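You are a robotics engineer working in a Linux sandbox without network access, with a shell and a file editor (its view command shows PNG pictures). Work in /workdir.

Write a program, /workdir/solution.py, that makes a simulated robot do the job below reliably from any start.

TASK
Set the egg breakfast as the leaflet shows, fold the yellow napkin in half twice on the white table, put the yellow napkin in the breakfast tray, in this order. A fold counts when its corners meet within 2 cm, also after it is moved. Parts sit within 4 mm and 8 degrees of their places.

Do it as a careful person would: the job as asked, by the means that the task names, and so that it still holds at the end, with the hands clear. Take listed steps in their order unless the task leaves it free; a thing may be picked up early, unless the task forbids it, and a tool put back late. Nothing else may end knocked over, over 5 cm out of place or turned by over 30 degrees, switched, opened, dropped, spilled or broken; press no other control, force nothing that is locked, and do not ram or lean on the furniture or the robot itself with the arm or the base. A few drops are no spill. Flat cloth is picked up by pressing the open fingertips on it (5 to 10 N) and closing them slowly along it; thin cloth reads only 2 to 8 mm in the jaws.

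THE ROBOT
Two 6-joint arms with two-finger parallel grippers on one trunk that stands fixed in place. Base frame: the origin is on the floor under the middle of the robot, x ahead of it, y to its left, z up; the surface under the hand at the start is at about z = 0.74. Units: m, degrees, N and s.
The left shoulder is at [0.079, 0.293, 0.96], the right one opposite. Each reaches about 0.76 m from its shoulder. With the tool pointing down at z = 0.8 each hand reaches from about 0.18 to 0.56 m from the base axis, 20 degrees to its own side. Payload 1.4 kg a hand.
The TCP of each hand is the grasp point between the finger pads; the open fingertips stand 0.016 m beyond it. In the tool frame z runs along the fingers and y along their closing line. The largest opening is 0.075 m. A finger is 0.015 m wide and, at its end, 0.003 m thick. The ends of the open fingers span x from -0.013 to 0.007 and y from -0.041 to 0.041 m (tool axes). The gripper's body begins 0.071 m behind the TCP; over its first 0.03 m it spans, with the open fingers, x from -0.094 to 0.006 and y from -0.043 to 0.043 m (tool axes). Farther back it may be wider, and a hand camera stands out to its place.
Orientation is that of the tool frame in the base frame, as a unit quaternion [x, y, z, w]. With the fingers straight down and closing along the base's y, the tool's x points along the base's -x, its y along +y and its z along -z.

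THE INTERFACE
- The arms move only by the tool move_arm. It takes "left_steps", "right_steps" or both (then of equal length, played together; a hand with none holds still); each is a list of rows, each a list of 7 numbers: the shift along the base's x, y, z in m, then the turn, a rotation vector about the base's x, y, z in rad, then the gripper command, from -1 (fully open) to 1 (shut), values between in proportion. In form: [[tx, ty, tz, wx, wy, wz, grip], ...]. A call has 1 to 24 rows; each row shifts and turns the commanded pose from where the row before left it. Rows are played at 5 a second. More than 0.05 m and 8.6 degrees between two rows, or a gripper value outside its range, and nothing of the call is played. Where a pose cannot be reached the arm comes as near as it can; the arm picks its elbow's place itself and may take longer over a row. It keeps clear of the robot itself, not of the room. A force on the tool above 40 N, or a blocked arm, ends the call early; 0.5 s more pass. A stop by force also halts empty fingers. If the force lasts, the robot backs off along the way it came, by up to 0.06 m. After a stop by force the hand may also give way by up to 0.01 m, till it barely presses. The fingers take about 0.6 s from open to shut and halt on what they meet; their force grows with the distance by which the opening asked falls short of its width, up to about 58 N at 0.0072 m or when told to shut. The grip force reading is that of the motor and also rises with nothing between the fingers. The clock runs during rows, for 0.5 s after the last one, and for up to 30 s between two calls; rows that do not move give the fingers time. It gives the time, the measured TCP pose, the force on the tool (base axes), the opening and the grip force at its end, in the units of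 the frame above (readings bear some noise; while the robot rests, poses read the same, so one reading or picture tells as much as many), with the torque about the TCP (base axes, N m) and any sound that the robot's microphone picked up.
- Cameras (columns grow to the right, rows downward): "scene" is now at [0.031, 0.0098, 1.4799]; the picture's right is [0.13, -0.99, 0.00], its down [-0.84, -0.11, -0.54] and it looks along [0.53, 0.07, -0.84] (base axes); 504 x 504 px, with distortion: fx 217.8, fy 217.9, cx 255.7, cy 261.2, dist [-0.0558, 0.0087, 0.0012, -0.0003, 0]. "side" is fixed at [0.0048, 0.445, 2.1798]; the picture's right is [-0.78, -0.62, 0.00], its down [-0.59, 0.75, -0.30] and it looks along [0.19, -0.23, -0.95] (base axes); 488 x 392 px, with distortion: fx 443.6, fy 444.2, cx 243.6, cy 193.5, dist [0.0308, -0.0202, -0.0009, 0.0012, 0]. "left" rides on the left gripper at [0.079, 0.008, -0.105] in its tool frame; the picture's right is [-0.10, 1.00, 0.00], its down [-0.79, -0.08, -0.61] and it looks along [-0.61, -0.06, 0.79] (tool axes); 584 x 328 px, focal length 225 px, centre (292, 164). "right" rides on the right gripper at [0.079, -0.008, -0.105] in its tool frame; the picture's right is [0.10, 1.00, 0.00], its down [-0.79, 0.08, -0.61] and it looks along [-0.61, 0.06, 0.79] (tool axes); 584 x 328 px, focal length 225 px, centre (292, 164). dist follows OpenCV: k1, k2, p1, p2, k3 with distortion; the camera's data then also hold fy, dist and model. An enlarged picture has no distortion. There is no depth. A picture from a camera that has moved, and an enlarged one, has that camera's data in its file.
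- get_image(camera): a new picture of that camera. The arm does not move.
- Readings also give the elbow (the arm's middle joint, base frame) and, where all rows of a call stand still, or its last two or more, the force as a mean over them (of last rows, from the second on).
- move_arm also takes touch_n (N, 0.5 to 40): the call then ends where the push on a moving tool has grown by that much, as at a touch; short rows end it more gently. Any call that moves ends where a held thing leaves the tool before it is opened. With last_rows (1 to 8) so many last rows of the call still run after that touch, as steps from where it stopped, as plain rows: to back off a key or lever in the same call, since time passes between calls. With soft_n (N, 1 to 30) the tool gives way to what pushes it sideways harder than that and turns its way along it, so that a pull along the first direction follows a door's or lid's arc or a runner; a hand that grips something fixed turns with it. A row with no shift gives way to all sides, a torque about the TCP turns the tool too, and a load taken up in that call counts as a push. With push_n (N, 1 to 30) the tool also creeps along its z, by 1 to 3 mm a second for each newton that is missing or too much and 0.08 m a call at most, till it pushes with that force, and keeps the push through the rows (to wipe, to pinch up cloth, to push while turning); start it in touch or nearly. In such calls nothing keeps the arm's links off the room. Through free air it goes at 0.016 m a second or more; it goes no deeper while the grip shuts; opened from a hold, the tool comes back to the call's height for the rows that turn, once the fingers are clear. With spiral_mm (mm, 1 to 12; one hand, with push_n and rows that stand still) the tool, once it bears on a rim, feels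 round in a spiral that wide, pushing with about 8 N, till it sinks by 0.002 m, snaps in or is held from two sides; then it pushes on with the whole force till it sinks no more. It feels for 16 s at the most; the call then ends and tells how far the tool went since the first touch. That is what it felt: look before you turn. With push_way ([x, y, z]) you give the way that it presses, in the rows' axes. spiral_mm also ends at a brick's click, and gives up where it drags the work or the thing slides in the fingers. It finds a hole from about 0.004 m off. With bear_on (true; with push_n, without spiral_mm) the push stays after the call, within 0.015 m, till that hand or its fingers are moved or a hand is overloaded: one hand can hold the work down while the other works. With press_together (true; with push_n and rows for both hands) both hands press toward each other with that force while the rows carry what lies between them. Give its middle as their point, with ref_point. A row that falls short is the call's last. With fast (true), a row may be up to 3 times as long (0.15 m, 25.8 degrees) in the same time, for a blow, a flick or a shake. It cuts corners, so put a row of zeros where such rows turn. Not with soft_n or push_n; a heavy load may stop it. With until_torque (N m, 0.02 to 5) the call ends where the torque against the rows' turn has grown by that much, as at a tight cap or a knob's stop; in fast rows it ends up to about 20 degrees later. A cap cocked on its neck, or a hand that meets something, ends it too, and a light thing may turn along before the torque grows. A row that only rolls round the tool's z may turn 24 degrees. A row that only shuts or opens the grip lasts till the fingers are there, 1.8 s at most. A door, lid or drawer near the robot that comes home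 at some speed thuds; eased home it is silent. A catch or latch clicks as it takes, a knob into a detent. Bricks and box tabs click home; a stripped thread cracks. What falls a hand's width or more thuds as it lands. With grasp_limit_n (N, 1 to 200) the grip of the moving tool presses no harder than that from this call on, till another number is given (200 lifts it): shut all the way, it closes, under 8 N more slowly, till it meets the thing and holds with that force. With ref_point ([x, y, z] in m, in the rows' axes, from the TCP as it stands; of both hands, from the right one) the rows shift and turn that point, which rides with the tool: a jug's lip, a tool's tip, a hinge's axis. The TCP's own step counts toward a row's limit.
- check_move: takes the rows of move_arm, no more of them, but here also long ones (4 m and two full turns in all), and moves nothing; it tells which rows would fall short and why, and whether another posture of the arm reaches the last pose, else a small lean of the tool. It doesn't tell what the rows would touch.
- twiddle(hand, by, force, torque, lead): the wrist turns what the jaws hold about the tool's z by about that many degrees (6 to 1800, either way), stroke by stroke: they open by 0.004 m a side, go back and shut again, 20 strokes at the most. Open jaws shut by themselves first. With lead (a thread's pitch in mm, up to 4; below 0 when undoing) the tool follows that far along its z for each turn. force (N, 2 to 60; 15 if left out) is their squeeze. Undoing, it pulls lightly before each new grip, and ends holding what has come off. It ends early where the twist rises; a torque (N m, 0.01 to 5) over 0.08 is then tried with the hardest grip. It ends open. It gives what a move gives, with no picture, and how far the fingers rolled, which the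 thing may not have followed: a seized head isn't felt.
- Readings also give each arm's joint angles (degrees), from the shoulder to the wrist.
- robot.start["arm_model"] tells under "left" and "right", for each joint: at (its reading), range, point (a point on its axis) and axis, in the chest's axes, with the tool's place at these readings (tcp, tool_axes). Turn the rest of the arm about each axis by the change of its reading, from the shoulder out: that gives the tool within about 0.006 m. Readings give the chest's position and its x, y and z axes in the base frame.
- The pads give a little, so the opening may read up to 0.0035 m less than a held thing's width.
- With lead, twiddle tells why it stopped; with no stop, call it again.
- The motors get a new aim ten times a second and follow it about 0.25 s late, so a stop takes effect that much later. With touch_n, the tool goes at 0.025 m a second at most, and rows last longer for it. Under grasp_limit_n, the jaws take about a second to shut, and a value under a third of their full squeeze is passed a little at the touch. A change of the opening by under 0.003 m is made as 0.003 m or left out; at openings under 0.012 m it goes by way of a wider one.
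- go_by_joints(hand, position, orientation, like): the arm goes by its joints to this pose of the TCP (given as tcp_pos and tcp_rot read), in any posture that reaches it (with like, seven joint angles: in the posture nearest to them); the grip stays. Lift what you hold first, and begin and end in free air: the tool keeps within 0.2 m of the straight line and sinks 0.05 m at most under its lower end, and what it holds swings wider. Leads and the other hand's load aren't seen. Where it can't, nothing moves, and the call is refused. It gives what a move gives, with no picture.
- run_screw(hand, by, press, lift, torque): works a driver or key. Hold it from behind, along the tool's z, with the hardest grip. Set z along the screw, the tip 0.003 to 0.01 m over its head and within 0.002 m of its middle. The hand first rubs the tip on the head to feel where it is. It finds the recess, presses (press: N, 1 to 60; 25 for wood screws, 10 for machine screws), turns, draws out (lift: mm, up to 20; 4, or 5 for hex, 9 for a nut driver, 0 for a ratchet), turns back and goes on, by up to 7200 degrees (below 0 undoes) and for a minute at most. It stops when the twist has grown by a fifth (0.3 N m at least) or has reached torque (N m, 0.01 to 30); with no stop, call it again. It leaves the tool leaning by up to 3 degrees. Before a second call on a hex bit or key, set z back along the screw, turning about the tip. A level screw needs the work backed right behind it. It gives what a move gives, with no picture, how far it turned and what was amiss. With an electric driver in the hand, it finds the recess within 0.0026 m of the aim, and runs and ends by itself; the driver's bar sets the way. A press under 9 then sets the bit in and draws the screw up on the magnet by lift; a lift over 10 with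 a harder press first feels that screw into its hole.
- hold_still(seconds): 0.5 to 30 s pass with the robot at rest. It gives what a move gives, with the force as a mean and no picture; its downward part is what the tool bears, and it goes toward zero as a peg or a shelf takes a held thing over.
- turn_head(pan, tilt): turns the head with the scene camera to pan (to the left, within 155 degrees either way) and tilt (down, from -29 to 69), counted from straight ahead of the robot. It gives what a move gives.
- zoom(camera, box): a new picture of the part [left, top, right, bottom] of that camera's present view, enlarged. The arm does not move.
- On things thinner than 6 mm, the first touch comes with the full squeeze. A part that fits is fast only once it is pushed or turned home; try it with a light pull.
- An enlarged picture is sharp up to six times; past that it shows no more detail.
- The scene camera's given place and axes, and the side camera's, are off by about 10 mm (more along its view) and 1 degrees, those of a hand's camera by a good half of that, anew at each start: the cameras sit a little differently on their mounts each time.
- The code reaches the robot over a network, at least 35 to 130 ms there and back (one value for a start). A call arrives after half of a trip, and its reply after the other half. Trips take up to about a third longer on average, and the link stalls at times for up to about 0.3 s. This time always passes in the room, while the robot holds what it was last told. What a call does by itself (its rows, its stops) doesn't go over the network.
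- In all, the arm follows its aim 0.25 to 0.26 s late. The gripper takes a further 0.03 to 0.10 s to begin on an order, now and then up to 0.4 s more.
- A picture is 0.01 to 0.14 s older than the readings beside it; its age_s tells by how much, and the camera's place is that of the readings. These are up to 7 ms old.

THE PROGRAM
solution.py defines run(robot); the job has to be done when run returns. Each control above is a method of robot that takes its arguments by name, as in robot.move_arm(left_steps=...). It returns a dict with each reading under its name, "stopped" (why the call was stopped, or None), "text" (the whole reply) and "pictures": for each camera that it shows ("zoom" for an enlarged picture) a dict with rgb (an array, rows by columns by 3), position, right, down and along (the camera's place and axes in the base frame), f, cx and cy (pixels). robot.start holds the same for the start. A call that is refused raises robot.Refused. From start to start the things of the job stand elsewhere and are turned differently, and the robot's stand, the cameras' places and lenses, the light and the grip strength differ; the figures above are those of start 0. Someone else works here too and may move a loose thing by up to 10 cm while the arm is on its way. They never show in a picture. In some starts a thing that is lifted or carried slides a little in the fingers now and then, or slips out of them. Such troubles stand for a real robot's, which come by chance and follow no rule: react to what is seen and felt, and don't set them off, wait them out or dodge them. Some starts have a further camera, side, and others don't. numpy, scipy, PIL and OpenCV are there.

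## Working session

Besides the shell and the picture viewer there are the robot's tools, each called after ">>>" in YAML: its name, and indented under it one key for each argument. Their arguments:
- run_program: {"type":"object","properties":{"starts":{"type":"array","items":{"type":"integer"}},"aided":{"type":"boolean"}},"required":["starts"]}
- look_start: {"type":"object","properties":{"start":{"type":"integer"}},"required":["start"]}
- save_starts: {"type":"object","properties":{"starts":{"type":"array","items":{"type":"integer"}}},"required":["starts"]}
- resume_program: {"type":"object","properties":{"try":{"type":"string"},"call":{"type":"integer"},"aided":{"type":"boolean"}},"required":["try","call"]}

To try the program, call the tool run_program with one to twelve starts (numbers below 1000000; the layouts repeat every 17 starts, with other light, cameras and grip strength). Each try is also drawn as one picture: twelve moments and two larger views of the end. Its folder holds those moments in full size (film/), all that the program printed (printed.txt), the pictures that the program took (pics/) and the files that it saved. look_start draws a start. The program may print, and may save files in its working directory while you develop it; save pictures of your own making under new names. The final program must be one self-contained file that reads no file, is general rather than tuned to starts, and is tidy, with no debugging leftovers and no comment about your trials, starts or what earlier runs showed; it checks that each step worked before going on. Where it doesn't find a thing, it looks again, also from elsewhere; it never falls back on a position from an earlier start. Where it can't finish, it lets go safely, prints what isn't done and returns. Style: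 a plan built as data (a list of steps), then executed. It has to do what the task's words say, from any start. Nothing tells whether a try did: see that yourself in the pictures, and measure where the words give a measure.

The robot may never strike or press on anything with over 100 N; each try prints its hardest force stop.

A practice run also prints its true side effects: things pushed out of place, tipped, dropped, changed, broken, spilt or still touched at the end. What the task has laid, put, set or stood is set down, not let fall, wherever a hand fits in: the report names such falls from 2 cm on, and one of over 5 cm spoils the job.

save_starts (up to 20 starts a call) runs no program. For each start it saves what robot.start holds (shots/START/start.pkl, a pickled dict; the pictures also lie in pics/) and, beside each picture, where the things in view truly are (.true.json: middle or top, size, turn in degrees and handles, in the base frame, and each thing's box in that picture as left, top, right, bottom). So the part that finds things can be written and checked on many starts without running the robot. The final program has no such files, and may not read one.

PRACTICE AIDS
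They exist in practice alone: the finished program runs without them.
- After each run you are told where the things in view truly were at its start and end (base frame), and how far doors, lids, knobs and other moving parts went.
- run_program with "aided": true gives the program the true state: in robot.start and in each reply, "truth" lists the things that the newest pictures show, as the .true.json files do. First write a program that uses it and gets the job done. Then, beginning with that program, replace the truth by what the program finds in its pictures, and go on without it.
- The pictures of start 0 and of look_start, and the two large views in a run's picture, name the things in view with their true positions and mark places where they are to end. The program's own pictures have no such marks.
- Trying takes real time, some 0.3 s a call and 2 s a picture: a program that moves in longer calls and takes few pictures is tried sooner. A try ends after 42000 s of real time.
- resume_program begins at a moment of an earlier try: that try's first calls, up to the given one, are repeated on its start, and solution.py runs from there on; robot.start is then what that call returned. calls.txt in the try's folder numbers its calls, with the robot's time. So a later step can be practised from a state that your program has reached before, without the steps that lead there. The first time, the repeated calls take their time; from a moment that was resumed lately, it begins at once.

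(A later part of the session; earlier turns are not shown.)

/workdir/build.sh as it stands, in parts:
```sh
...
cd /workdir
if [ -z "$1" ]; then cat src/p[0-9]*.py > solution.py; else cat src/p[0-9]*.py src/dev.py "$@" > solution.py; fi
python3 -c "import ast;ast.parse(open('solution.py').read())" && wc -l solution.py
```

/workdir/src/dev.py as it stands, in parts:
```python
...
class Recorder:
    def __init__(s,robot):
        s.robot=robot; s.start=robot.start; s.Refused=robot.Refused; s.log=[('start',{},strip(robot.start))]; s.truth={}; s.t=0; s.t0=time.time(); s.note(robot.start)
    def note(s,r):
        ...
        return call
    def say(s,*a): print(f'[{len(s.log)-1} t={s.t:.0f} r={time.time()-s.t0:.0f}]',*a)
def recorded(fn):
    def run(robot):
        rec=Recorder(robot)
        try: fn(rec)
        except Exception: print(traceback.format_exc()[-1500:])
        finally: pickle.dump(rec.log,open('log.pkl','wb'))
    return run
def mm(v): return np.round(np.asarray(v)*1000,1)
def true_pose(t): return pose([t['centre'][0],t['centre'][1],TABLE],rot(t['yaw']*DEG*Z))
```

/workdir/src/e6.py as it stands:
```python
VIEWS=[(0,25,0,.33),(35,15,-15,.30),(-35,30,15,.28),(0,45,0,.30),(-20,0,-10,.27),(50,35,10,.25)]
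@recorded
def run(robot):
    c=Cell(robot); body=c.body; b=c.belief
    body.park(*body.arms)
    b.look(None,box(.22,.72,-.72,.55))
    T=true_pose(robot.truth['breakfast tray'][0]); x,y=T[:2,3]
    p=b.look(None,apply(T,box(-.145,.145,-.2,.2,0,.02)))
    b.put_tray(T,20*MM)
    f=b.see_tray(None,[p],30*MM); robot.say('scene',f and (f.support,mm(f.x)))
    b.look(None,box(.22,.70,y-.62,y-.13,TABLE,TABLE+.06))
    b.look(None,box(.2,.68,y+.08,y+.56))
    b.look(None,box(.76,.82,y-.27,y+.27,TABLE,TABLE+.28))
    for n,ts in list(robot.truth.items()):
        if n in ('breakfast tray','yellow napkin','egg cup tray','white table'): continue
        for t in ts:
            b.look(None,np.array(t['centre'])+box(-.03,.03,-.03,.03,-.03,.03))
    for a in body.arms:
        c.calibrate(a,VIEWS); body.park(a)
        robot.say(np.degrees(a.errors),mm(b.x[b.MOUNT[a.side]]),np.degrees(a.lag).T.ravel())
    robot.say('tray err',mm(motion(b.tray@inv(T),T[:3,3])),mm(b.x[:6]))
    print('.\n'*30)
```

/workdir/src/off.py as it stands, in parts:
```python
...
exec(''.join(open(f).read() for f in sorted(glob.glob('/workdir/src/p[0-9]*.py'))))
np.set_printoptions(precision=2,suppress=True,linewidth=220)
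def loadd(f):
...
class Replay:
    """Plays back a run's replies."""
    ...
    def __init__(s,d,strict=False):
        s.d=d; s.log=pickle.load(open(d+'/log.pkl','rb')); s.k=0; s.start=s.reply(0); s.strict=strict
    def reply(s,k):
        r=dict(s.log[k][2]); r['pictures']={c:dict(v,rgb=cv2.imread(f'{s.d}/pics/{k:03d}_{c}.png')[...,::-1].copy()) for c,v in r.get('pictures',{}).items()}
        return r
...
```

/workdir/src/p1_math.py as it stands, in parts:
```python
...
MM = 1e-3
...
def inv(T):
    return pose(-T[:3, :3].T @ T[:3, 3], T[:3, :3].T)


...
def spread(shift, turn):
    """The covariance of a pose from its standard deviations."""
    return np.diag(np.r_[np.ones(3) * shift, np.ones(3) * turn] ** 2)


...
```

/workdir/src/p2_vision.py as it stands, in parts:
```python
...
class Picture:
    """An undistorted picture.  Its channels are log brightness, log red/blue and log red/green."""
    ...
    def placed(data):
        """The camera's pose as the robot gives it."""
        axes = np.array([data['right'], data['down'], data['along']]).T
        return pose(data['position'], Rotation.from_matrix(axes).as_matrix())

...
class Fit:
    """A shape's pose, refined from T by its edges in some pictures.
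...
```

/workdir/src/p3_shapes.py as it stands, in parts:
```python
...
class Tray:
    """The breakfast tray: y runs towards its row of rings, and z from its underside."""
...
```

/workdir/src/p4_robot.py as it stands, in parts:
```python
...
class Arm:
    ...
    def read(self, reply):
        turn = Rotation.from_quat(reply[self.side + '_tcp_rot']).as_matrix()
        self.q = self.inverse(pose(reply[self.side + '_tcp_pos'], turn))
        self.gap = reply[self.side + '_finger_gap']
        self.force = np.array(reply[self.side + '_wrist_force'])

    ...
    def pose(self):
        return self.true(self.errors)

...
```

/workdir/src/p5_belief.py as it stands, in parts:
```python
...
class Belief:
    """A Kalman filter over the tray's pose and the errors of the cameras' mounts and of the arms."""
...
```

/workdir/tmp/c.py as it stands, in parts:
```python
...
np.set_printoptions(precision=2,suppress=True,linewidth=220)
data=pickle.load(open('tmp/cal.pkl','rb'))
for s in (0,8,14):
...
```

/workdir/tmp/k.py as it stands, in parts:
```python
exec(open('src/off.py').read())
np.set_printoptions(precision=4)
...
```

>>> run_program:
  starts: [0,1,2,3,4,5]
  aided: true

```text
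start 0: the program ran to its end; ended at 70 s after 42 calls; force stops 0; side effects: none; picture: runs/008_start0/film.png
truly, at the start (base frame, m): breakfast tray middle [0.46, -0.02, 0.751], turned -96.0 degrees; egg cup middle [0.412, -0.222, 0.765], turned -91.0 degrees; brown boiled egg middle [0.511, -0.377, 0.768], turned -163.0 degrees; egg cup middle [0.43, -0.41, 0.761], turned 118.0 degrees; white boiled egg middle [0.487, -0.223, 0.776], turned -91.0 degrees; salt shaker middle [0.562, -0.225, 0.772], turned -91.0 degrees; pepper shaker middle [0.561, -0.292, 0.772], turned -91.0 degrees; wooden egg spoon middle [0.331, -0.255, 0.756], turned -91.0 degrees; yellow napkin middle [0.44, 0.292, 0.742], its own corners [[0.619, 0.116, 0.74], [0.619, 0.469, 0.74], [0.259, 0.466, 0.74], [0.259, 0.116, 0.74]], 100% lying open; white table top [0.596, -0.19, 0.74], turned 90.0 degrees; breakfast tray top [0.403, -0.014, 0.746], turned -96.0 degrees; egg cup tray middle [0.436, -0.257, 0.748], turned -91.0 degrees
truly, at the end (base frame, m): breakfast tray middle [0.46, -0.02, 0.751], turned -96.0 degrees; egg cup middle [0.412, -0.222, 0.765], turned -91.0 degrees; brown boiled egg middle [0.511, -0.377, 0.768], turned -163.0 degrees; egg cup middle [0.43, -0.41, 0.761], turned 118.0 degrees; white boiled egg middle [0.487, -0.223, 0.776], turned -91.0 degrees; salt shaker middle [0.562, -0.225, 0.772], turned -91.0 degrees; pepper shaker middle [0.561, -0.292, 0.772], turned -91.0 degrees; wooden egg spoon middle [0.331, -0.255, 0.756], turned -91.0 degrees; yellow napkin middle [0.44, 0.292, 0.742], its own corners [[0.619, 0.116, 0.74], [0.619, 0.469, 0.74], [0.259, 0.466, 0.74], [0.259, 0.116, 0.74]], 100% lying open; white table top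 [0.596, -0.19, 0.74], turned 90.0 degrees; breakfast tray top [0.403, -0.014, 0.746], turned -96.0 degrees
7] left (-35, 30, 15, 0.28) lag [ 1.4 -1.8  0.7] (np.float64(0.81), array([-0.1, -0.1, -0.1, -1.2,  0.4,  0.4])) (np.float64(0.63), 388, array([-1.4, -2.5,  1.7, -5.2, -4.3, -4.6]), 5.9)
[22 t=23 r=97] left (0, 45, 0, 0.3) lag [-0.8 -0.5  0.2] (np.float64(0.93), array([ 0. , -0.1, -0. , -0.9, -0.4,  0.4])) (np.float64(0.64), 425, array([ 2.5, -0.4,  0.7, -1.2,  1.3,  1.9]), 3.0)
[24 t=27 r=111] left (-20, 0, -10, 0.27) lag [ 0.7 -1.5 -0.6] (np.float64(0.92), array([-0. ,  0.1,  0.1, -0.6,  0.2,  0.6])) (np.float64(0.83), 181, array([ 0.3,  0.3, -4.4, -6. ,  2.5,  1.6]), 6.3)
[26 t=32 r=124] left (50, 35, 10, 0.25) lag [ 2.  -2.7  4.5] (np.float64(0.95), array([ 0.1,  0. , -0. ,  0.2,  0.1, -0.5])) (np.float64(0.61), 391, array([ 1.6,  0.4,  3.8, -8.3, -5.3,  3.5]), 10.5)
[28 t=39 r=145] [ 0.04 -0.09 -0.19  1.39  0.52 -0.82 -0.12  0.11  0.08] [-1.1  0.9  6.9  6.9 -1.7  2.6] [-0.03  0.39 -0.21  0.27  0.16 -0.07  0.24  0.69  0.23  0.23  0.58  0.43]
[30 t=44 r=163] right (0, 25, 0, 0.33) lag [-0.3 -0.3  3.5] (np.float64(0.92), array([ 3.8,  2.4,  0.7,  1.6, -3.7, -0.8])) (np.float64(0.68), 371, array([ 10.6,   5.7,   5.9,  20.2, -22.4, -60.9]), 5.9)
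[32 t=46 r=169] right (35, 15, -15, 0.3) lag [-1.2  2.4 -0. ] (np.float64(0.91), array([-0. , -0.1,  0.1,  0.9, -0.7,  0.1])) (np.float64(0.76), 370, array([-1.4,  1.8, -0.6, -1.4, -7.7,  0.6]), 3.2)
[34 t=50 r=180] right (-35, 30, 15, 0.28) lag [-1.  -2.2 -1.6] (np.float64(0.96), array([ 0. , -0.1,  0.1, -0.4, -0.4, -0.5])) (np.float64(0.66), 343, array([ 1.3, -1.3, -0.1, -1.4,  1.4, -4.6]), 2.3)
[36 t=53 r=188] right (0, 45, 0, 0.3) lag [ 0.5 -0.3  0.8] (np.float64(0.96), array([-0.1, -0.1,  0.1,  0.2, -0.5, -0.1])) (np.float64(0.7), 427, array([ 1.1,  1.9,  0.6, -1.2,  0.2, -1.1]), 2.2)
[38 t=57 r=201] right (-20, 0, -10, 0.27) lag [0.6 0.8 1.7] (np.float64(0.89), array([-0.1, -0. , -0. ,  0. , -0.1, -0.4])) (np.float64(0.79), 247, array([-2.5, -0.9,  1.5,  0.7,  4.6,  1.4]), 3.6)
[40 t=62 r=214] right (50, 35, 10, 0.25) lag [ 0.4  0.4 -3.1] (np.float64(0.96), array([-0. , -0. ,  0.1,  0.3,  0.1, -0. ])) (np.float64(0.76), 373, array([  0.2,   3.6,  -0.8,  10.8, -17.6,   2.3]), 22.2)
[42 t=70 r=232] [-0.74 -0.41  0.34  1.34  1.12 -3.    0.09  0.19  0.21] [-0.9 -1.6 -4.3  7.1 10.8  1. ] [-0.09  0.14 -0.57 -0.11  0.04 -0.08  0.28  1.01  0.83  0.72  0.48  0.27]
[42 t=70 r=232] tray err [-5.2 -2.5  0.   0.   0.  -6.6] [ -7.2   6.5 -19.1  13.7 -10.3   7.9]
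.
.
.
.
.
.
.
.
.
.
.
.
.
.
.
.
.
.
.
.
.
.
.
.
.
.
.
.
.
.

start 1: the program ran to its end; ended at 70 s after 43 calls; force stops 0; side effects: none; picture: runs/008_start1/film.png
truly, at the start (base frame, m): breakfast tray middle [0.444, -0.028, 0.751], turned -95.0 degrees; egg cup middle [0.431, -0.229, 0.765], turned -87.0 degrees; brown boiled egg middle [0.509, -0.293, 0.776], turned -87.0 degrees; egg cup middle [0.434, -0.297, 0.765], turned -87.0 degrees; white boiled egg middle [0.424, -0.413, 0.768], turned 34.0 degrees; salt shaker middle [0.58, -0.22, 0.772], turned -87.0 degrees; pepper shaker middle [0.584, -0.288, 0.772], turned -87.0 degrees; wooden egg spoon middle [0.353, -0.268, 0.756], turned -87.0 degrees; yellow napkin middle [0.444, 0.319, 0.742], its own corners [[0.623, 0.143, 0.74], [0.624, 0.496, 0.74], [0.264, 0.493, 0.74], [0.263, 0.144, 0.74]], 100% lying open; white table top [0.596, -0.19, 0.74], turned 90.0 degrees; breakfast tray top [0.387, -0.024, 0.746], turned -95.0 degrees; egg cup tray middle [0.457, -0.261, 0.748], turned -87.0 degrees
truly, at the end (base frame, m): breakfast tray middle [0.444, -0.028, 0.751], turned -95.0 degrees; egg cup middle [0.431, -0.229, 0.765], turned -87.0 degrees; brown boiled egg middle [0.509, -0.293, 0.776], turned -87.0 degrees; egg cup middle [0.434, -0.297, 0.765], turned -87.0 degrees; white boiled egg middle [0.424, -0.413, 0.768], turned 34.0 degrees; salt shaker middle [0.58, -0.22, 0.772], turned -87.0 degrees; pepper shaker middle [0.584, -0.288, 0.772], turned -87.0 degrees; wooden egg spoon middle [0.353, -0.268, 0.756], turned -87.0 degrees; yellow napkin middle [0.444, 0.319, 0.742], its own corners [[0.623, 0.143, 0.74], [0.624, 0.496, 0.74], [0.264, 0.493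, 0.74], [0.263, 0.144, 0.74]], 100% lying open; white table top [0.596, -0.19, 0.74], turned 90.0 degrees; breakfast tray top [0.387, -0.024, 0.746], turned -95.0 degrees
 (-35, 30, 15, 0.28) lag [ 1.5 -1.3 -0.1] (np.float64(0.9), array([-0.1,  0.1,  0.1, -1.3,  0.4,  0.1])) (np.float64(0.64), 344, array([ -0.8,  -3.2,   2.8,  -2.1, -10.4,   1.2]), 9.3)
[23 t=23 r=97] left (0, 45, 0, 0.3) lag [ 1.2 -0.1  0.6] (np.float64(0.94), array([-0.1, -0. ,  0.1, -0.9, -0.3, -0.1])) (np.float64(0.63), 420, array([-0.1,  0.6,  1.7, -3. , -0.8,  2. ]), 1.6)
[25 t=27 r=112] left (-20, 0, -10, 0.27) lag [1.5 0.7 0.5] (np.float64(0.93), array([-0. ,  0.1,  0.1, -0.8,  0.3,  0.7])) (np.float64(0.81), 171, array([-4. ,  1.2,  1.6,  2.4,  0.7, -0.3]), 6.6)
[27 t=32 r=127] left (50, 35, 10, 0.25) lag [-0.7 -0.6 -4.5] (np.float64(0.9), array([ 0. , -0. , -0. , -0.2,  0.2, -0.7])) (np.float64(0.5), 335, array([-0.4, -1.2,  5.7, -0.5, -2.8,  2. ]), 13.5)
[29 t=39 r=147] [ 0.58 -0.42  0.08  1.55 -0.44 -0.43 -0.04  0.22  0.53] [ 0.8  5.7 10.4  2.3 -3.   0.2] [ 0.19  0.2  -0.09 -0.5   0.02  0.26  0.3   0.92  0.81  0.35  0.52  0.52]
[31 t=44 r=165] right (0, 25, 0, 0.33) lag [-3.1  1.4  3.6] (np.float64(0.96), array([-4.1, -4.7, -1. , -1.1,  0.9, -1.4])) (np.float64(0.64), 394, array([  1.8,  18.3,   9.8,  39.6, -14. , -14.5]), 4.0)
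[33 t=46 r=172] right (35, 15, -15, 0.3) lag [-1.7 -0.  -1.8] (np.float64(0.93), array([ 0.1, -0.1, -0. , -0. ,  0.1,  0. ])) (np.float64(0.71), 333, array([-1.7,  0.6, -1.3,  2.6, -4.8, -0. ]), 2.2)
[35 t=50 r=184] right (-35, 30, 15, 0.28) lag [-0.4  1.1 -1.6] (np.float64(0.97), array([ 0. , -0.1, -0. ,  0. , -0.1, -0.1])) (np.float64(0.63), 324, array([ 1.5, -0.5,  1.8,  2. ,  1.8, -3.9]), 3.6)
[37 t=53 r=191] right (0, 45, 0, 0.3) lag [-0.9  0.3  1.2] (np.float64(0.97), array([ 0. , -0.1,  0. , -0.2, -0.2,  0.3])) (np.float64(0.66), 422, array([ 0.3, -0. ,  0.4, -0.8, -5.3, -2.3]), 1.3)
[39 t=57 r=203] right (-20, 0, -10, 0.27) lag [0.3 0.5 1.6] (np.float64(0.95), array([-0.1, -0.1, -0. ,  0.1,  0.1, -0.1])) (np.float64(0.76), 239, array([-2.7,  0.7, -0.5,  1.6,  3.4,  3.5]), 4.6)
[41 t=61 r=214] right (50, 35, 10, 0.25) lag [-1.5 -3.4 -0.9] (np.float64(0.85), array([-0. ,  0. , -0. , -0.1,  0.4, -0.1])) (np.float64(0.72), 356, array([  0.2,   0.3,  -3.1,   2.7, -20.2,   6.2]), 23.0)
[43 t=70 r=234] [-1.05 -0.16  0.41  1.9  -0.8  -1.26  0.02  0.24  0.17] [ 0.5  3.3  4.8 -3.6  3.8 -0.3] [ 0.17 -0.03  0.69 -0.45  0.    0.27  0.25  0.75  0.35  0.61  0.52  0.29]
[43 t=70 r=234] tray err [ -5.6  -6.6   0.    0.    0.  -11.9] [  0.9   8.6 -29.3   1.6  15.6   8.8]
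.
.
.
.
.
.
.
.
.
.
.
.
.
.
.
.
.
.
.
.
.
.
.
.
.
.
.
.
.
.

start 2: the program ran to its end; ended at 66 s after 43 calls; force stops 0; side effects: none; picture: runs/008_start2/film.png
truly, at the start (base frame, m): breakfast tray middle [0.522, -0.155, 0.751], turned -84.0 degrees; egg cup middle [0.528, -0.554, 0.761], turned 168.0 degrees; brown boiled egg middle [0.538, -0.445, 0.776], turned -94.0 degrees; egg cup middle [0.465, -0.41, 0.765], turned 130.0 degrees; white boiled egg middle [0.542, -0.377, 0.776], turned -94.0 degrees; salt shaker middle [0.617, -0.382, 0.772], turned -94.0 degrees; pepper shaker middle [0.613, -0.45, 0.772], turned -94.0 degrees; wooden egg spoon middle [0.385, -0.401, 0.756], turned -94.0 degrees; yellow napkin middle [0.515, 0.129, 0.742], its own corners [[0.693, -0.049, 0.74], [0.696, 0.305, 0.74], [0.336, 0.304, 0.74], [0.333, -0.045, 0.74]], 100% lying open; white table top [0.646, -0.34, 0.74], turned 90.0 degrees; breakfast tray top [0.465, -0.162, 0.746], turned -84.0 degrees; egg cup tray middle [0.49, -0.407, 0.748], turned -94.0 degrees
truly, at the end (base frame, m): breakfast tray middle [0.522, -0.155, 0.751], turned -84.0 degrees; egg cup middle [0.528, -0.554, 0.761], turned 168.0 degrees; brown boiled egg middle [0.538, -0.445, 0.776], turned -94.0 degrees; egg cup middle [0.465, -0.41, 0.765], turned 130.0 degrees; white boiled egg middle [0.542, -0.377, 0.776], turned -94.0 degrees; salt shaker middle [0.617, -0.382, 0.772], turned -94.0 degrees; pepper shaker middle [0.613, -0.45, 0.772], turned -94.0 degrees; wooden egg spoon middle [0.385, -0.401, 0.756], turned -94.0 degrees; yellow napkin middle [0.515, 0.129, 0.742], its own corners [[0.693, -0.049, 0.74], [0.696, 0.305, 0.74], [0.336, 0.304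, 0.74], [0.333, -0.045, 0.74]], 100% lying open; white table top [0.646, -0.34, 0.74], turned 90.0 degrees; breakfast tray top [0.465, -0.162, 0.746], turned -84.0 degrees
=20 r=85] left (-35, 30, 15, 0.28) lag [-0.5  2.3 -5.4] (np.float64(0.89), array([-0.2,  0.5,  0.5, -0.5, -1.2, -0.3])) (np.float64(0.72), 390, array([ 4.1, -3.5,  0.7, -8.2, -2.7, -4.5]), 11.2)
[23 t=23 r=94] left (0, 45, 0, 0.3) lag [0.1 0.3 1.5] (np.float64(0.89), array([-0.2,  0.3,  0.3,  0.1, -0.8, -0. ])) (np.float64(0.7), 426, array([-0.7,  1.4,  0.6, -0.1,  3.4,  3.7]), 2.5)
[25 t=26 r=104] left (-20, 0, -10, 0.27) lag [ 2.7 -2.5 -0.1] (np.float64(0.93), array([ 0. ,  0.1,  0.2, -0.5, -0.5, -0.2])) (np.float64(0.81), 149, array([-3.7, -0. , -1.6,  0.8,  9.4,  5.3]), 6.4)
[27 t=30 r=119] left (50, 35, 10, 0.25) lag [ 2.  -5.1 -0.9] (np.float64(0.95), array([-0.1, -0.1,  0.2,  0.4,  0.1, -0.4])) (np.float64(0.66), 378, array([ 4.2,  1.9,  2.4, -2.6,  4.2, -3.6]), 13.1)
[29 t=37 r=137] [ 0.31 -0.01 -0.51 -0.57 -2.03 -1.53 -0.06  0.52  0.44] [-2.5 -9.  -0.9  5.  -8.  -5.1] [ 0.18 -0.09 -0.13  0.39 -0.07  0.07  0.37  0.72  0.42  0.31  0.52  0.35]
[31 t=42 r=151] right (0, 25, 0, 0.33) lag [-0.3 -1.8  4.8] (np.float64(0.91), array([-9.1,  1.4,  3.3,  0.2, -3.6,  3.7])) (np.float64(0.61), 387, array([ -0.7,  16.3, -10.9,  13.3,  11.5,  58.3]), 5.5)
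[33 t=44 r=159] right (35, 15, -15, 0.3) lag [-2.6  0.8  1. ] (np.float64(0.9), array([-0.2, -0.1,  0.1,  1.2, -1.1,  0.7])) (np.float64(0.64), 359, array([-2.5,  0.1,  2.2,  3.1, -6.9, -1.1]), 3.8)
[35 t=48 r=171] right (-35, 30, 15, 0.28) lag [-1.6 -1.3 -2.6] (np.float64(0.88), array([-0. ,  0. ,  0.1, -0.7, -1.3, -0.5])) (np.float64(0.63), 410, array([ 1.4, -0.1,  1.7,  3.4,  8. , -1.1]), 5.2)
[37 t=51 r=179] right (0, 45, 0, 0.3) lag [-0.1  0.3  1.8] (np.float64(0.91), array([-0.1,  0. ,  0.1,  0.4, -1.1,  0.2])) (np.float64(0.6), 421, array([ 2.4,  1.9, -2.1, -1.4,  1.8,  2.1]), 6.4)
[39 t=55 r=190] right (-20, 0, -10, 0.27) lag [-0.6  0.7  0.6] (np.float64(0.87), array([-0.1,  0.1,  0.1,  0.2, -0.7,  0.2])) (np.float64(0.63), 199, array([ -3.4,  -0.2,   1.2,   5.1,   7.4, -11.7]), 12.5)
[41 t=59 r=203] right (50, 35, 10, 0.25) lag [-1.2 -0.9 -3.6] (np.float64(0.93), array([-0. , -0. ,  0.1,  0.4, -0.2, -0. ])) (np.float64(0.67), 355, array([ 0.3,  3.3,  1.8,  0.4, -2.7, -0.5]), 6.0)
[43 t=66 r=222] [ 0.22 -0.35 -0.96  0.59 -2.46  2.15  0.15 -0.25  0.4 ] [-4.6  1.6  8.3  8.1  1.3  3.6] [ 0.06 -0.13  0.12  0.17  0.01  0.2   0.29  0.68  0.43  0.26  0.5   0.46]
[43 t=66 r=222] tray err [ 5.4 -4.3  0.   0.   0.  12.6] [ 9.7 -5.1 -3.5 14.6 -1.7 -0.6]
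.
.
.
.
.
.
.
.
.
.
.
.
.
.
.
.
.
.
.
.
.
.
.
.
.
.
.
.
.
.

start 3: the program ran to its end; ended at 70 s after 43 calls; force stops 0; side effects: none; picture: runs/008_start3/film.png
truly, at the start (base frame, m): breakfast tray middle [0.502, -0.083, 0.751], turned -82.0 degrees; egg cup middle [0.483, -0.276, 0.765], turned -90.0 degrees; brown boiled egg middle [0.47, -0.344, 0.772], turned -161.0 degrees; egg cup middle [0.489, -0.45, 0.761], turned -88.0 degrees; white boiled egg middle [0.558, -0.276, 0.776], turned -90.0 degrees; salt shaker middle [0.633, -0.276, 0.772], turned -90.0 degrees; pepper shaker middle [0.633, -0.344, 0.772], turned -90.0 degrees; wooden egg spoon middle [0.403, -0.311, 0.756], turned -90.0 degrees; yellow napkin middle [0.484, 0.279, 0.742], its own corners [[0.669, 0.109, 0.74], [0.657, 0.463, 0.74], [0.298, 0.447, 0.74], [0.309, 0.098, 0.74]], 100% lying open; white table top [0.646, -0.24, 0.74], turned 90.0 degrees; breakfast tray top [0.445, -0.091, 0.746], turned -82.0 degrees; egg cup tray middle [0.508, -0.31, 0.748], turned -90.0 degrees
truly, at the end (base frame, m): breakfast tray middle [0.502, -0.083, 0.751], turned -82.0 degrees; egg cup middle [0.483, -0.276, 0.765], turned -90.0 degrees; brown boiled egg middle [0.47, -0.344, 0.772], turned -161.0 degrees; egg cup middle [0.489, -0.45, 0.761], turned -88.0 degrees; white boiled egg middle [0.558, -0.276, 0.776], turned -90.0 degrees; salt shaker middle [0.633, -0.276, 0.772], turned -90.0 degrees; pepper shaker middle [0.633, -0.344, 0.772], turned -90.0 degrees; wooden egg spoon middle [0.403, -0.311, 0.756], turned -90.0 degrees; yellow napkin middle [0.484, 0.279, 0.742], its own corners [[0.669, 0.109, 0.74], [0.657, 0.463, 0.74], [0.298, 0.447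, 0.74], [0.309, 0.098, 0.74]], 100% lying open; white table top [0.646, -0.24, 0.74], turned 90.0 degrees; breakfast tray top [0.445, -0.091, 0.746], turned -82.0 degrees
1 t=22 r=91] left (-35, 30, 15, 0.28) lag [ -2.4   2.1 -11.3] (np.float64(0.88), array([ 0. , -0.1, -0.1, -0.4, -0.8,  0.1])) (np.float64(0.64), 368, array([ 0.1, -2. ,  2.1, -2.4, -5.6, -1. ]), 3.7)
[23 t=25 r=101] left (0, 45, 0, 0.3) lag [-0.1  1.   0.5] (np.float64(0.94), array([ 0. , -0.1,  0. , -0.3, -0.9,  0. ])) (np.float64(0.61), 422, array([ 0.2, -0.1, -1. ,  4. , -2.3,  2.5]), 1.2)
[25 t=28 r=112] left (-20, 0, -10, 0.27) lag [1.2 1.4 0.4] (np.float64(0.93), array([ 0. ,  0.1, -0. , -0.3, -0.7,  0. ])) (np.float64(0.79), 146, array([-3.9,  1. , -0.3, -2.5,  5.3,  1.4]), 4.9)
[27 t=32 r=126] left (50, 35, 10, 0.25) lag [ 1.3 -4.8 -0.5] (np.float64(0.95), array([ 0. , -0.1,  0.1, -0. , -0. , -0.1])) (np.float64(0.58), 356, array([ 3.2,  0.7, -0.1, -0. , -6.2, -4. ]), 6.1)
[29 t=39 r=144] [-0.15 -0.24 -0.18 -1.49 -0.4   0.6  -0.23  0.34  0.28] [-0.2  0.9 -1.6  6.2 -1.8 -4.8] [ 0.12 -0.34  0.58 -0.22  0.    0.04  0.27  0.66  0.37  0.33  0.52  0.37]
[31 t=44 r=162] right (0, 25, 0, 0.33) lag [-1.  -0.6  2.6] (np.float64(0.94), array([ 0.6,  1.7, -1.4, -0.3, -1.1,  0.8])) (np.float64(0.6), 385, array([  3.1,  -0.2,  -6.9, -26.1, -19. ,   3.6]), 5.9)
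[33 t=47 r=170] right (35, 15, -15, 0.3) lag [-1.6 -0.1 -1.2] (np.float64(0.95), array([-0.1, -0.1,  0.1,  0.1,  0. , -0.1])) (np.float64(0.66), 338, array([-4.1,  0.4,  2.3, -6. , -9.2, -1. ]), 7.0)
[35 t=51 r=181] right (-35, 30, 15, 0.28) lag [ 1.  -1.1 -0.8] (np.float64(0.92), array([-0.1, -0. ,  0.1,  0.1, -0.2, -0.4])) (np.float64(0.58), 405, array([ 1.3,  1.1,  1.9,  2. ,  5.7, -2.4]), 4.5)
[37 t=53 r=190] right (0, 45, 0, 0.3) lag [-0.6 -0.7  1. ] (np.float64(0.96), array([-0. , -0.1,  0.1, -0.1, -0.2, -0.2])) (np.float64(0.61), 423, array([ 1.4,  2. , -1.6, -4.4,  2.5, -2.2]), 5.0)
[39 t=58 r=201] right (-20, 0, -10, 0.27) lag [-1.1  0.6  0.8] (np.float64(0.93), array([-0.1, -0. ,  0.1,  0.3, -0.2, -0.1])) (np.float64(0.62), 176, array([-3.6, -1.3,  0.7, -2.8, 10.3,  2.1]), 6.6)
[41 t=62 r=217] right (50, 35, 10, 0.25) lag [-1.3 -1.6 -3.4] (np.float64(0.94), array([ 0. , -0.1,  0.1, -0.1,  0. ,  0.1])) (np.float64(0.66), 366, array([ 0.4,  3.1,  0.6,  2.4, -8.3, -0.5]), 6.9)
[43 t=70 r=234] [-1.62 -0.23 -0.88  0.94  2.27 -0.19  0.03 -0.04  0.44] [-2.   0.9 -2.2  1.5  5.7  1.5] [-0.1  -0.13 -0.17 -0.31  0.21 -0.05  0.28  0.97  0.85  0.31  0.36  0.38]
[43 t=70 r=234] tray err [ 4.8 -3.2  0.   0.   0.  -6.6] [ 5.1  2.9 -2.4  2.6  0.9 -6.4]
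.
.
.
.
.
.
.
.
.
.
.
.
.
.
.
.
.
.
.
.
.
.
.
.
.
.
.
.
.
.

start 4: the program ran to its end; ended at 69 s after 43 calls; force stops 0; side effects: none; picture: runs/008_start4/film.png
truly, at the start (base frame, m): breakfast tray middle [0.393, -0.063, 0.751], turned -92.0 degrees; egg cup middle [0.384, -0.296, 0.765], turned 29.0 degrees; brown boiled egg middle [0.45, -0.438, 0.768], turned 110.0 degrees; egg cup middle [0.37, -0.423, 0.761], turned -35.0 degrees; white boiled egg middle [0.461, -0.27, 0.776], turned -89.0 degrees; salt shaker middle [0.536, -0.268, 0.772], turned -89.0 degrees; pepper shaker middle [0.537, -0.336, 0.772], turned -89.0 degrees; wooden egg spoon middle [0.306, -0.308, 0.756], turned -89.0 degrees; yellow napkin middle [0.409, 0.259, 0.742], its own corners [[0.607, 0.104, 0.74], [0.567, 0.456, 0.74], [0.21, 0.412, 0.74], [0.249, 0.064, 0.74]], 100% lying open; white table top [0.546, -0.24, 0.74], turned 90.0 degrees; breakfast tray top [0.336, -0.061, 0.746], turned -92.0 degrees; egg cup tray middle [0.411, -0.305, 0.748], turned -89.0 degrees
truly, at the end (base frame, m): breakfast tray middle [0.393, -0.063, 0.751], turned -92.0 degrees; egg cup middle [0.384, -0.296, 0.765], turned 29.0 degrees; brown boiled egg middle [0.45, -0.438, 0.768], turned 110.0 degrees; egg cup middle [0.37, -0.423, 0.761], turned -35.0 degrees; white boiled egg middle [0.461, -0.27, 0.776], turned -89.0 degrees; salt shaker middle [0.536, -0.268, 0.772], turned -89.0 degrees; pepper shaker middle [0.537, -0.336, 0.772], turned -89.0 degrees; wooden egg spoon middle [0.306, -0.308, 0.756], turned -89.0 degrees; yellow napkin middle [0.409, 0.259, 0.742], its own corners [[0.607, 0.104, 0.74], [0.567, 0.456, 0.74], [0.21, 0.412, 0.74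], [0.249, 0.064, 0.74]], 100% lying open; white table top [0.546, -0.24, 0.74], turned 90.0 degrees; breakfast tray top [0.336, -0.061, 0.746], turned -92.0 degrees
]), 1.9)
[21 t=20 r=90] left (-35, 30, 15, 0.28) lag [-1.9  0.4 -0.8] (np.float64(0.83), array([-0.1,  0.1,  0. , -1.3, -0.1, -0. ])) (np.float64(0.59), 380, array([-1.9, -4. ,  0.9, -0.2, -6. , -1.8]), 9.0)
[23 t=23 r=99] left (0, 45, 0, 0.3) lag [-0.9 -0.1  0.9] (np.float64(0.89), array([ 0.1, -0.2, -0.2,  0.3,  0.6, -0. ])) (np.float64(0.59), 424, array([-2.7,  1.1,  2.4,  5.3, -9.3,  4.4]), 10.6)
[25 t=27 r=112] left (-20, 0, -10, 0.27) lag [0.1 0.6 1.2] (np.float64(0.91), array([ 0. ,  0.1,  0.2, -0.9, -0.1,  0.3])) (np.float64(0.71), 262, array([-4.6,  0.8,  0.6, -7.4,  4.1,  1.8]), 9.4)
[27 t=31 r=127] left (50, 35, 10, 0.25) lag [-0.7  2.1 -1.7] (np.float64(0.95), array([-0.1, -0. ,  0.1,  0. , -0.4, -0.3])) (np.float64(0.5), 373, array([ 3.6,  2.8,  2.5,  2.5, -4.1, -1.7]), 10.0)
[29 t=38 r=145] [ 0.2  -0.36 -0.08 -0.28  0.23 -3.72 -0.15  0.22  0.27] [ 2.2  1.1 -5.  13.2  1.6 -2.4] [-0.06  0.04 -0.01  0.12  0.05  0.09  0.34  0.6   0.33  0.47  0.54  0.4 ]
[31 t=44 r=162] right (0, 25, 0, 0.33) lag [-2.3 -2.1  1.2] (np.float64(0.92), array([ 6.8, -0.9, -0.7,  3.4,  0.5, -3.5])) (np.float64(0.65), 413, array([ -9. ,  -1.6, -14.1, -32. ,  21.8,  37.5]), 3.8)
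[33 t=46 r=170] right (35, 15, -15, 0.3) lag [-1.6 -2.4 -1.4] (np.float64(0.95), array([-0. , -0.1,  0.1, -0. ,  1.3, -0.4])) (np.float64(0.72), 346, array([-0.2, -0.8,  1. , -4. ,  0.2,  2.3]), 1.1)
[35 t=50 r=181] right (-35, 30, 15, 0.28) lag [ 2.1 -0.7 -0.5] (np.float64(0.96), array([-0. , -0.1,  0.1,  0.5, -0.4, -0.1])) (np.float64(0.62), 352, array([1.5, 2.3, 1.2, 2.4, 5.6, 0.7]), 4.4)
[37 t=52 r=190] right (0, 45, 0, 0.3) lag [ 0.2 -0.4  0.1] (np.float64(0.97), array([ 0. , -0.1,  0.1,  0.5,  0. ,  0.1])) (np.float64(0.67), 426, array([ 2.4,  1.9, -1.9, -3. ,  0.5,  1.3]), 6.2)
[39 t=57 r=205] right (-20, 0, -10, 0.27) lag [0.1 0.  1.3] (np.float64(0.95), array([-0.1, -0. ,  0.1,  0.3, -0. , -0. ])) (np.float64(0.59), 286, array([ 1.3, -0.1, -2.1, 14.2,  4.4, -9. ]), 8.7)
[41 t=60 r=218] right (50, 35, 10, 0.25) lag [-0.4 -1.9 -2.9] (np.float64(0.86), array([ 0. ,  0. , -0. ,  0.3,  0.4, -0.2])) (np.float64(0.73), 385, array([-1.8,  1.6,  0.9,  2.8, -4.9,  4.6]), 6.0)
[43 t=68 r=235] [-0.2  -0.55 -0.68 -0.49 -0.08  1.63  0.05 -0.3   0.01] [ 5.1 -1.3 -5.1 -1.3 -1.2 -5.4] [ 0.01  0.19  0.23 -0.23 -0.02 -0.05  0.27  0.7   0.44  0.24  0.5   0.38]
[43 t=68 r=235] tray err [9.6 1.  0.  0.  0.  7. ] [  8.3   4.1 -15.4 -15.3  -9.4 -14.8]
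.
.
.
.
.
.
.
.
.
.
.
.
.
.
.
.
.
.
.
.
.
.
.
.
.
.
.
.
.
.

start 5: the program ran to its end; ended at 68 s after 43 calls; force stops 0; side effects: none; picture: runs/008_start5/film.png
truly, at the start (base frame, m): breakfast tray middle [0.479, -0.115, 0.751], turned -90.0 degrees; egg cup middle [0.425, -0.315, 0.765], turned -91.0 degrees; brown boiled egg middle [0.51, -0.504, 0.768], turned 26.0 degrees; egg cup middle [0.423, -0.383, 0.765], turned -91.0 degrees; white boiled egg middle [0.5, -0.317, 0.776], turned -91.0 degrees; salt shaker middle [0.575, -0.319, 0.772], turned -91.0 degrees; pepper shaker middle [0.573, -0.387, 0.772], turned -91.0 degrees; wooden egg spoon middle [0.344, -0.348, 0.756], turned -91.0 degrees; yellow napkin middle [0.443, 0.202, 0.742], its own corners [[0.612, 0.016, 0.74], [0.632, 0.369, 0.74], [0.273, 0.386, 0.74], [0.252, 0.038, 0.74]], 100% lying open; white table top [0.596, -0.29, 0.74], turned 90.0 degrees; breakfast tray top [0.421, -0.115, 0.746], turned -90.0 degrees; egg cup tray middle [0.449, -0.35, 0.748], turned -91.0 degrees
truly, at the end (base frame, m): breakfast tray middle [0.479, -0.115, 0.751], turned -90.0 degrees; egg cup middle [0.425, -0.315, 0.765], turned -91.0 degrees; brown boiled egg middle [0.51, -0.504, 0.768], turned 26.0 degrees; egg cup middle [0.423, -0.383, 0.765], turned -91.0 degrees; white boiled egg middle [0.5, -0.317, 0.776], turned -91.0 degrees; salt shaker middle [0.575, -0.319, 0.772], turned -91.0 degrees; pepper shaker middle [0.573, -0.387, 0.772], turned -91.0 degrees; wooden egg spoon middle [0.344, -0.348, 0.756], turned -91.0 degrees; yellow napkin middle [0.443, 0.202, 0.742], its own corners [[0.612, 0.016, 0.74], [0.632, 0.369, 0.74], [0.273, 0.386, 0.74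], [0.252, 0.038, 0.74]], 100% lying open; white table top [0.596, -0.29, 0.74], turned 90.0 degrees; breakfast tray top [0.421, -0.115, 0.746], turned -90.0 degrees
92] left (-35, 30, 15, 0.28) lag [-1.9  2.4  0.3] (np.float64(0.84), array([-0.1, -0.1, -0.1, -0.8, -0.2, -0.5])) (np.float64(0.65), 378, array([ 3.1, -4.5, -1.6, -9.9, -0.9, -4.6]), 14.9)
[23 t=24 r=101] left (0, 45, 0, 0.3) lag [0.2 1.7 0.3] (np.float64(0.95), array([-0. , -0.1, -0. , -0.3, -0.1, -0. ])) (np.float64(0.65), 425, array([ 0.6, -1. ,  0.7, -1.5,  6.1,  5.3]), 3.8)
[25 t=27 r=113] left (-20, 0, -10, 0.27) lag [ 1.1 -2.2  0.2] (np.float64(0.96), array([ 0. , -0. , -0. , -0.5, -0.1,  0.2])) (np.float64(0.78), 187, array([-2.2, -1.5, -3.4, -7.3,  8.5,  3.5]), 8.5)
[27 t=32 r=128] left (50, 35, 10, 0.25) lag [ 0.4 -2.3 -1.3] (np.float64(0.94), array([-0. , -0.1,  0.1, -0.1, -0. , -0.3])) (np.float64(0.58), 348, array([ 3.7,  2.3,  3.8,  4. , -1.8, -2.6]), 11.1)
[29 t=39 r=147] [-0.14 -0.39 -0.34 -0.81 -0.12 -0.99 -0.12  0.4   0.29] [ 4.7  0.4 -7.3  5.8  1.6 -3.7] [-0.14 -0.06 -0.38  0.58  0.21 -0.23  0.15  0.7   0.33  0.33  0.52  0.41]
[31 t=44 r=163] right (0, 25, 0, 0.33) lag [3.9 2.9 4.8] (np.float64(0.94), array([ 0.6,  2.8, -4.4, -3.1,  3.4,  1.3])) (np.float64(0.61), 415, array([-11. ,  -6.6, -19.6,  -4. ,  52.4, -65. ]), 8.8)
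[33 t=46 r=170] right (35, 15, -15, 0.3) lag [-0.2 -2.4 -1.6] (np.float64(0.95), array([-0.1, -0.1,  0.1, -1.2,  0.2, -0.5])) (np.float64(0.68), 330, array([ 2.1, -1.3,  2.5, -7.5, -4.9, -3. ]), 4.9)
[35 t=50 r=182] right (-35, 30, 15, 0.28) lag [ 0.3 -0.2 -0.6] (np.float64(0.96), array([-0. , -0. ,  0.1, -0.2,  0.2, -0.5])) (np.float64(0.55), 376, array([ 2.2,  1.3, -0.9,  2.9,  2.7,  4.1]), 3.8)
[37 t=52 r=190] right (0, 45, 0, 0.3) lag [-0.7  0.2 -0.1] (np.float64(0.97), array([ 0. ,  0. ,  0. , -0.1, -0.5, -0.2])) (np.float64(0.65), 424, array([ 1.7,  2.5, -2.7, -1.2,  5.9, -1.1]), 7.3)
[39 t=56 r=203] right (-20, 0, -10, 0.27) lag [ 0.5 -0.  -0.2] (np.float64(0.95), array([-0. ,  0. ,  0. , -0.4,  0.2,  0.1])) (np.float64(0.61), 170, array([ -0.7,  -0.1,   0.3,   8.5,   9.3, -11.1]), 9.4)
[41 t=61 r=218] right (50, 35, 10, 0.25) lag [ 0.5 -3.1 -3.8] (np.float64(0.95), array([ 0. , -0. ,  0. ,  0.1, -0.1, -0.3])) (np.float64(0.73), 372, array([-1.1,  3.1,  2.4,  3. ,  0.3,  1.4]), 6.5)
[43 t=68 r=242] [ 0.43 -0.46 -1.06 -1.01  0.59 -4.16  0.16 -0.49  0.16] [-2.8  2.1 -4.3 -9.7  2.4  1.3] [ 0.11 -0.09 -0.52 -0.21 -0.03  0.43  0.25  0.8   0.47  0.43  0.38  0.35]
[43 t=68 r=242] tray err [11.1  3.7  0.   0.   0.  12.5] [ -0.2  -4.5   7.2  13.3 -20.2  -9.7]
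.
.
.
.
.
.
.
.
.
.
.
.
.
.
.
.
.
.
.
.
.
.
.
.
.
.
.
.
.
.
```

```bash
cd /workdir; python3 - <<'E'
f='/workdir/src/dev.py'; s=open(f).read()
s=s.replace("def say(s,*a): print(f'[{len(s.log)-1} t={s.t:.0f} r={time.time()-s.t0:.0f}]',*a)","def say(s,*a): s.lines.append(f'[{len(s.log)-1} t={s.t:.0f} r={time.time()-s.t0:.0f}] '+' '.join(map(str,a)))")
s=s.replace("s.truth={};","s.truth={}; s.lines=[];")
s=s.replace("finally: pickle.dump(rec.log,open('log.pkl','wb'))","finally: pickle.dump(rec.log,open('log.pkl','wb')); open('log.txt','w').write('\\n'.join(rec.lines)+'\\n')")
s=s.replace("np.set_printoptions(precision=2,suppress=True,linewidth=220)","np.set_printoptions(precision=2,suppress=True,linewidth=220,legacy='1.25')")
open(f,'w').write(s)
E
sed -i "s/^np.set_printoptions.*/np.set_printoptions(precision=2,suppress=True,linewidth=220,legacy='1.25')/" src/off.py
cat > tmp/ext.py <<'E'
exec(open('src/off.py').read())
exec(open('src/dev.py').read())
src=open('src/e6.py').read().replace('@recorded\n','').replace("print('.\\n'*30)","")
exec(src)
out=[]
orig=Belief.see_tray
def see(self,arm,pics,within,shape=Tray()):
    fit=orig(self,arm,pics,within,shape)
    if fit:
        f=Fit(shape,pics,self.tray,spread(.02,.05),3*MM)
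        rel=inv(pics[0].pose)@f.pose
        out.append(dict(run=cur,side=arm.side if arm else None,q=arm.q.copy() if arm else None,way=arm.way.copy() if arm else None,rel=rel,info=f.information,R=f.pose[:3,:3],
           mount=self.mount(arm,self.x) if arm else None,lens=Picture.placed(self.body.lenses['scene']),truth=true_pose(self.body.robot.truth['breakfast tray'][0]),base=arm.base if arm else None))
    return fit
Belief.see_tray=see
for cur in range(6):
    r=Recorder(Replay(f'runs/008_start{cur}')); run(r)
pickle.dump(out,open('tmp/cal.pkl','wb')); print(len(out))
for o in out[:13]: print(o['side'],mm(np.sqrt(np.diag(np.linalg.inv(o['info'])))))
E
time python3 tmp/ext.py
```

```text
[ WARN:0@0.741] global loadsave.cpp:275 findDecoder imread_('runs/008_start0/pics/003_zoom.png'): can't open/read file: check file path/integrity
Traceback (most recent call last):
  File "/workdir/tmp/ext.py", line 17, in <module>
    r=Recorder(Replay(f'runs/008_start{cur}')); run(r)
                                                ~~~^^^
  File "<string>", line 5, in run
  File "<string>", line 658, in look
  File "<string>", line 616, in picture
  File "<string>", line 17, in call
  File "<string>", line 34, in call
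  File "<string>", line 28, in reply
TypeError: 'NoneType' object is not subscriptable

real	0m1.183s
user	0m0.927s
sys	0m0.111s
```

```bash
cd /workdir; ls runs/008_start0/pics/*.png | head -20; head -8 runs/008_start0/calls.txt | cut -c1-150
```

```text
runs/008_start0/pics/000_left.png
runs/008_start0/pics/000_right.png
runs/008_start0/pics/000_scene.png
runs/008_start0/pics/000_side.png
runs/008_start0/pics/004_zoom.png
runs/008_start0/pics/005_zoom.png
runs/008_start0/pics/006_zoom.png
runs/008_start0/pics/007_zoom.png
runs/008_start0/pics/008_zoom.png
runs/008_start0/pics/009_zoom.png
runs/008_start0/pics/010_zoom.png
runs/008_start0/pics/011_zoom.png
runs/008_start0/pics/012_zoom.png
runs/008_start0/pics/013_zoom.png
runs/008_start0/pics/014_zoom.png
runs/008_start0/pics/015_zoom.png
runs/008_start0/pics/018_left.png
runs/008_start0/pics/020_left.png
runs/008_start0/pics/023_left.png
runs/008_start0/pics/025_left.png
1 3.3 s move_arm
2 6.3 s move_arm
3 6.5 s zoom
4 6.6 s zoom
5 6.9 s zoom
6 7.0 s zoom
7 7.2 s zoom
8 7.4 s zoom
```

```bash
cd /workdir; python3 - <<'E'
f='/workdir/src/off.py'; s=open(f).read()
s=s.replace("s.k=0; s.start=s.reply(0); s.strict=strict","""s.k=0; s.strict=strict
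        files=sorted(glob.glob(d+'/pics/*.png')); nums=sorted({int(f.split('/')[-1].split('_')[0]) for f in files})
        ks=[k for k,l in enumerate(s.log) if l[2].get('pictures')]
        s.num=dict(zip(ks,nums)) if len(ks)==len(nums) else dict(zip(ks[::-1],nums[::-1])); s.start=s.reply(0)""")
s=s.replace("{k:03d}_{c}.png","{s.num[k]:03d}_{c}.png")
open(f,'w').write(s)
E
sed -n 14,24p runs/008_start0/calls.txt; time python3 tmp/ext.py
```

```text
14 8.4 s zoom
15 13.8 s move_arm
16 14.0 s get_image
17 16.6 s move_arm
18 16.7 s get_image
19 20.4 s move_arm
20 20.6 s get_image
21 23.1 s move_arm
22 23.3 s get_image
23 27.0 s move_arm
24 27.1 s get_image
78
None [0.3 0.1 0.6 2.3 1.9 0.8]
left [0.3 0.2 0.4 3.4 2.9 2.3]
left [1.  0.2 0.5 5.  4.6 2.8]
left [0.2 0.4 0.3 2.5 2.8 2.8]
left [0.3 0.3 0.3 2.6 2.2 3.4]
left [0.4 0.2 0.4 5.5 6.5 1.7]
left [0.8 0.2 0.4 3.2 3.4 2.3]
right [0.3 0.3 0.4 3.1 3.5 2.7]
right [0.3 0.3 0.3 2.9 3.5 2.7]
right [1.1 0.2 0.4 4.2 3.  2.2]
right [0.3 0.3 0.3 2.2 2.4 3.1]
right [0.3 0.3 0.3 6.9 2.7 2.1]
right [0.3 0.4 0.2 2.1 2.  2.2]
real	0m9.597s
user	0m9.272s
sys	0m0.308s
```

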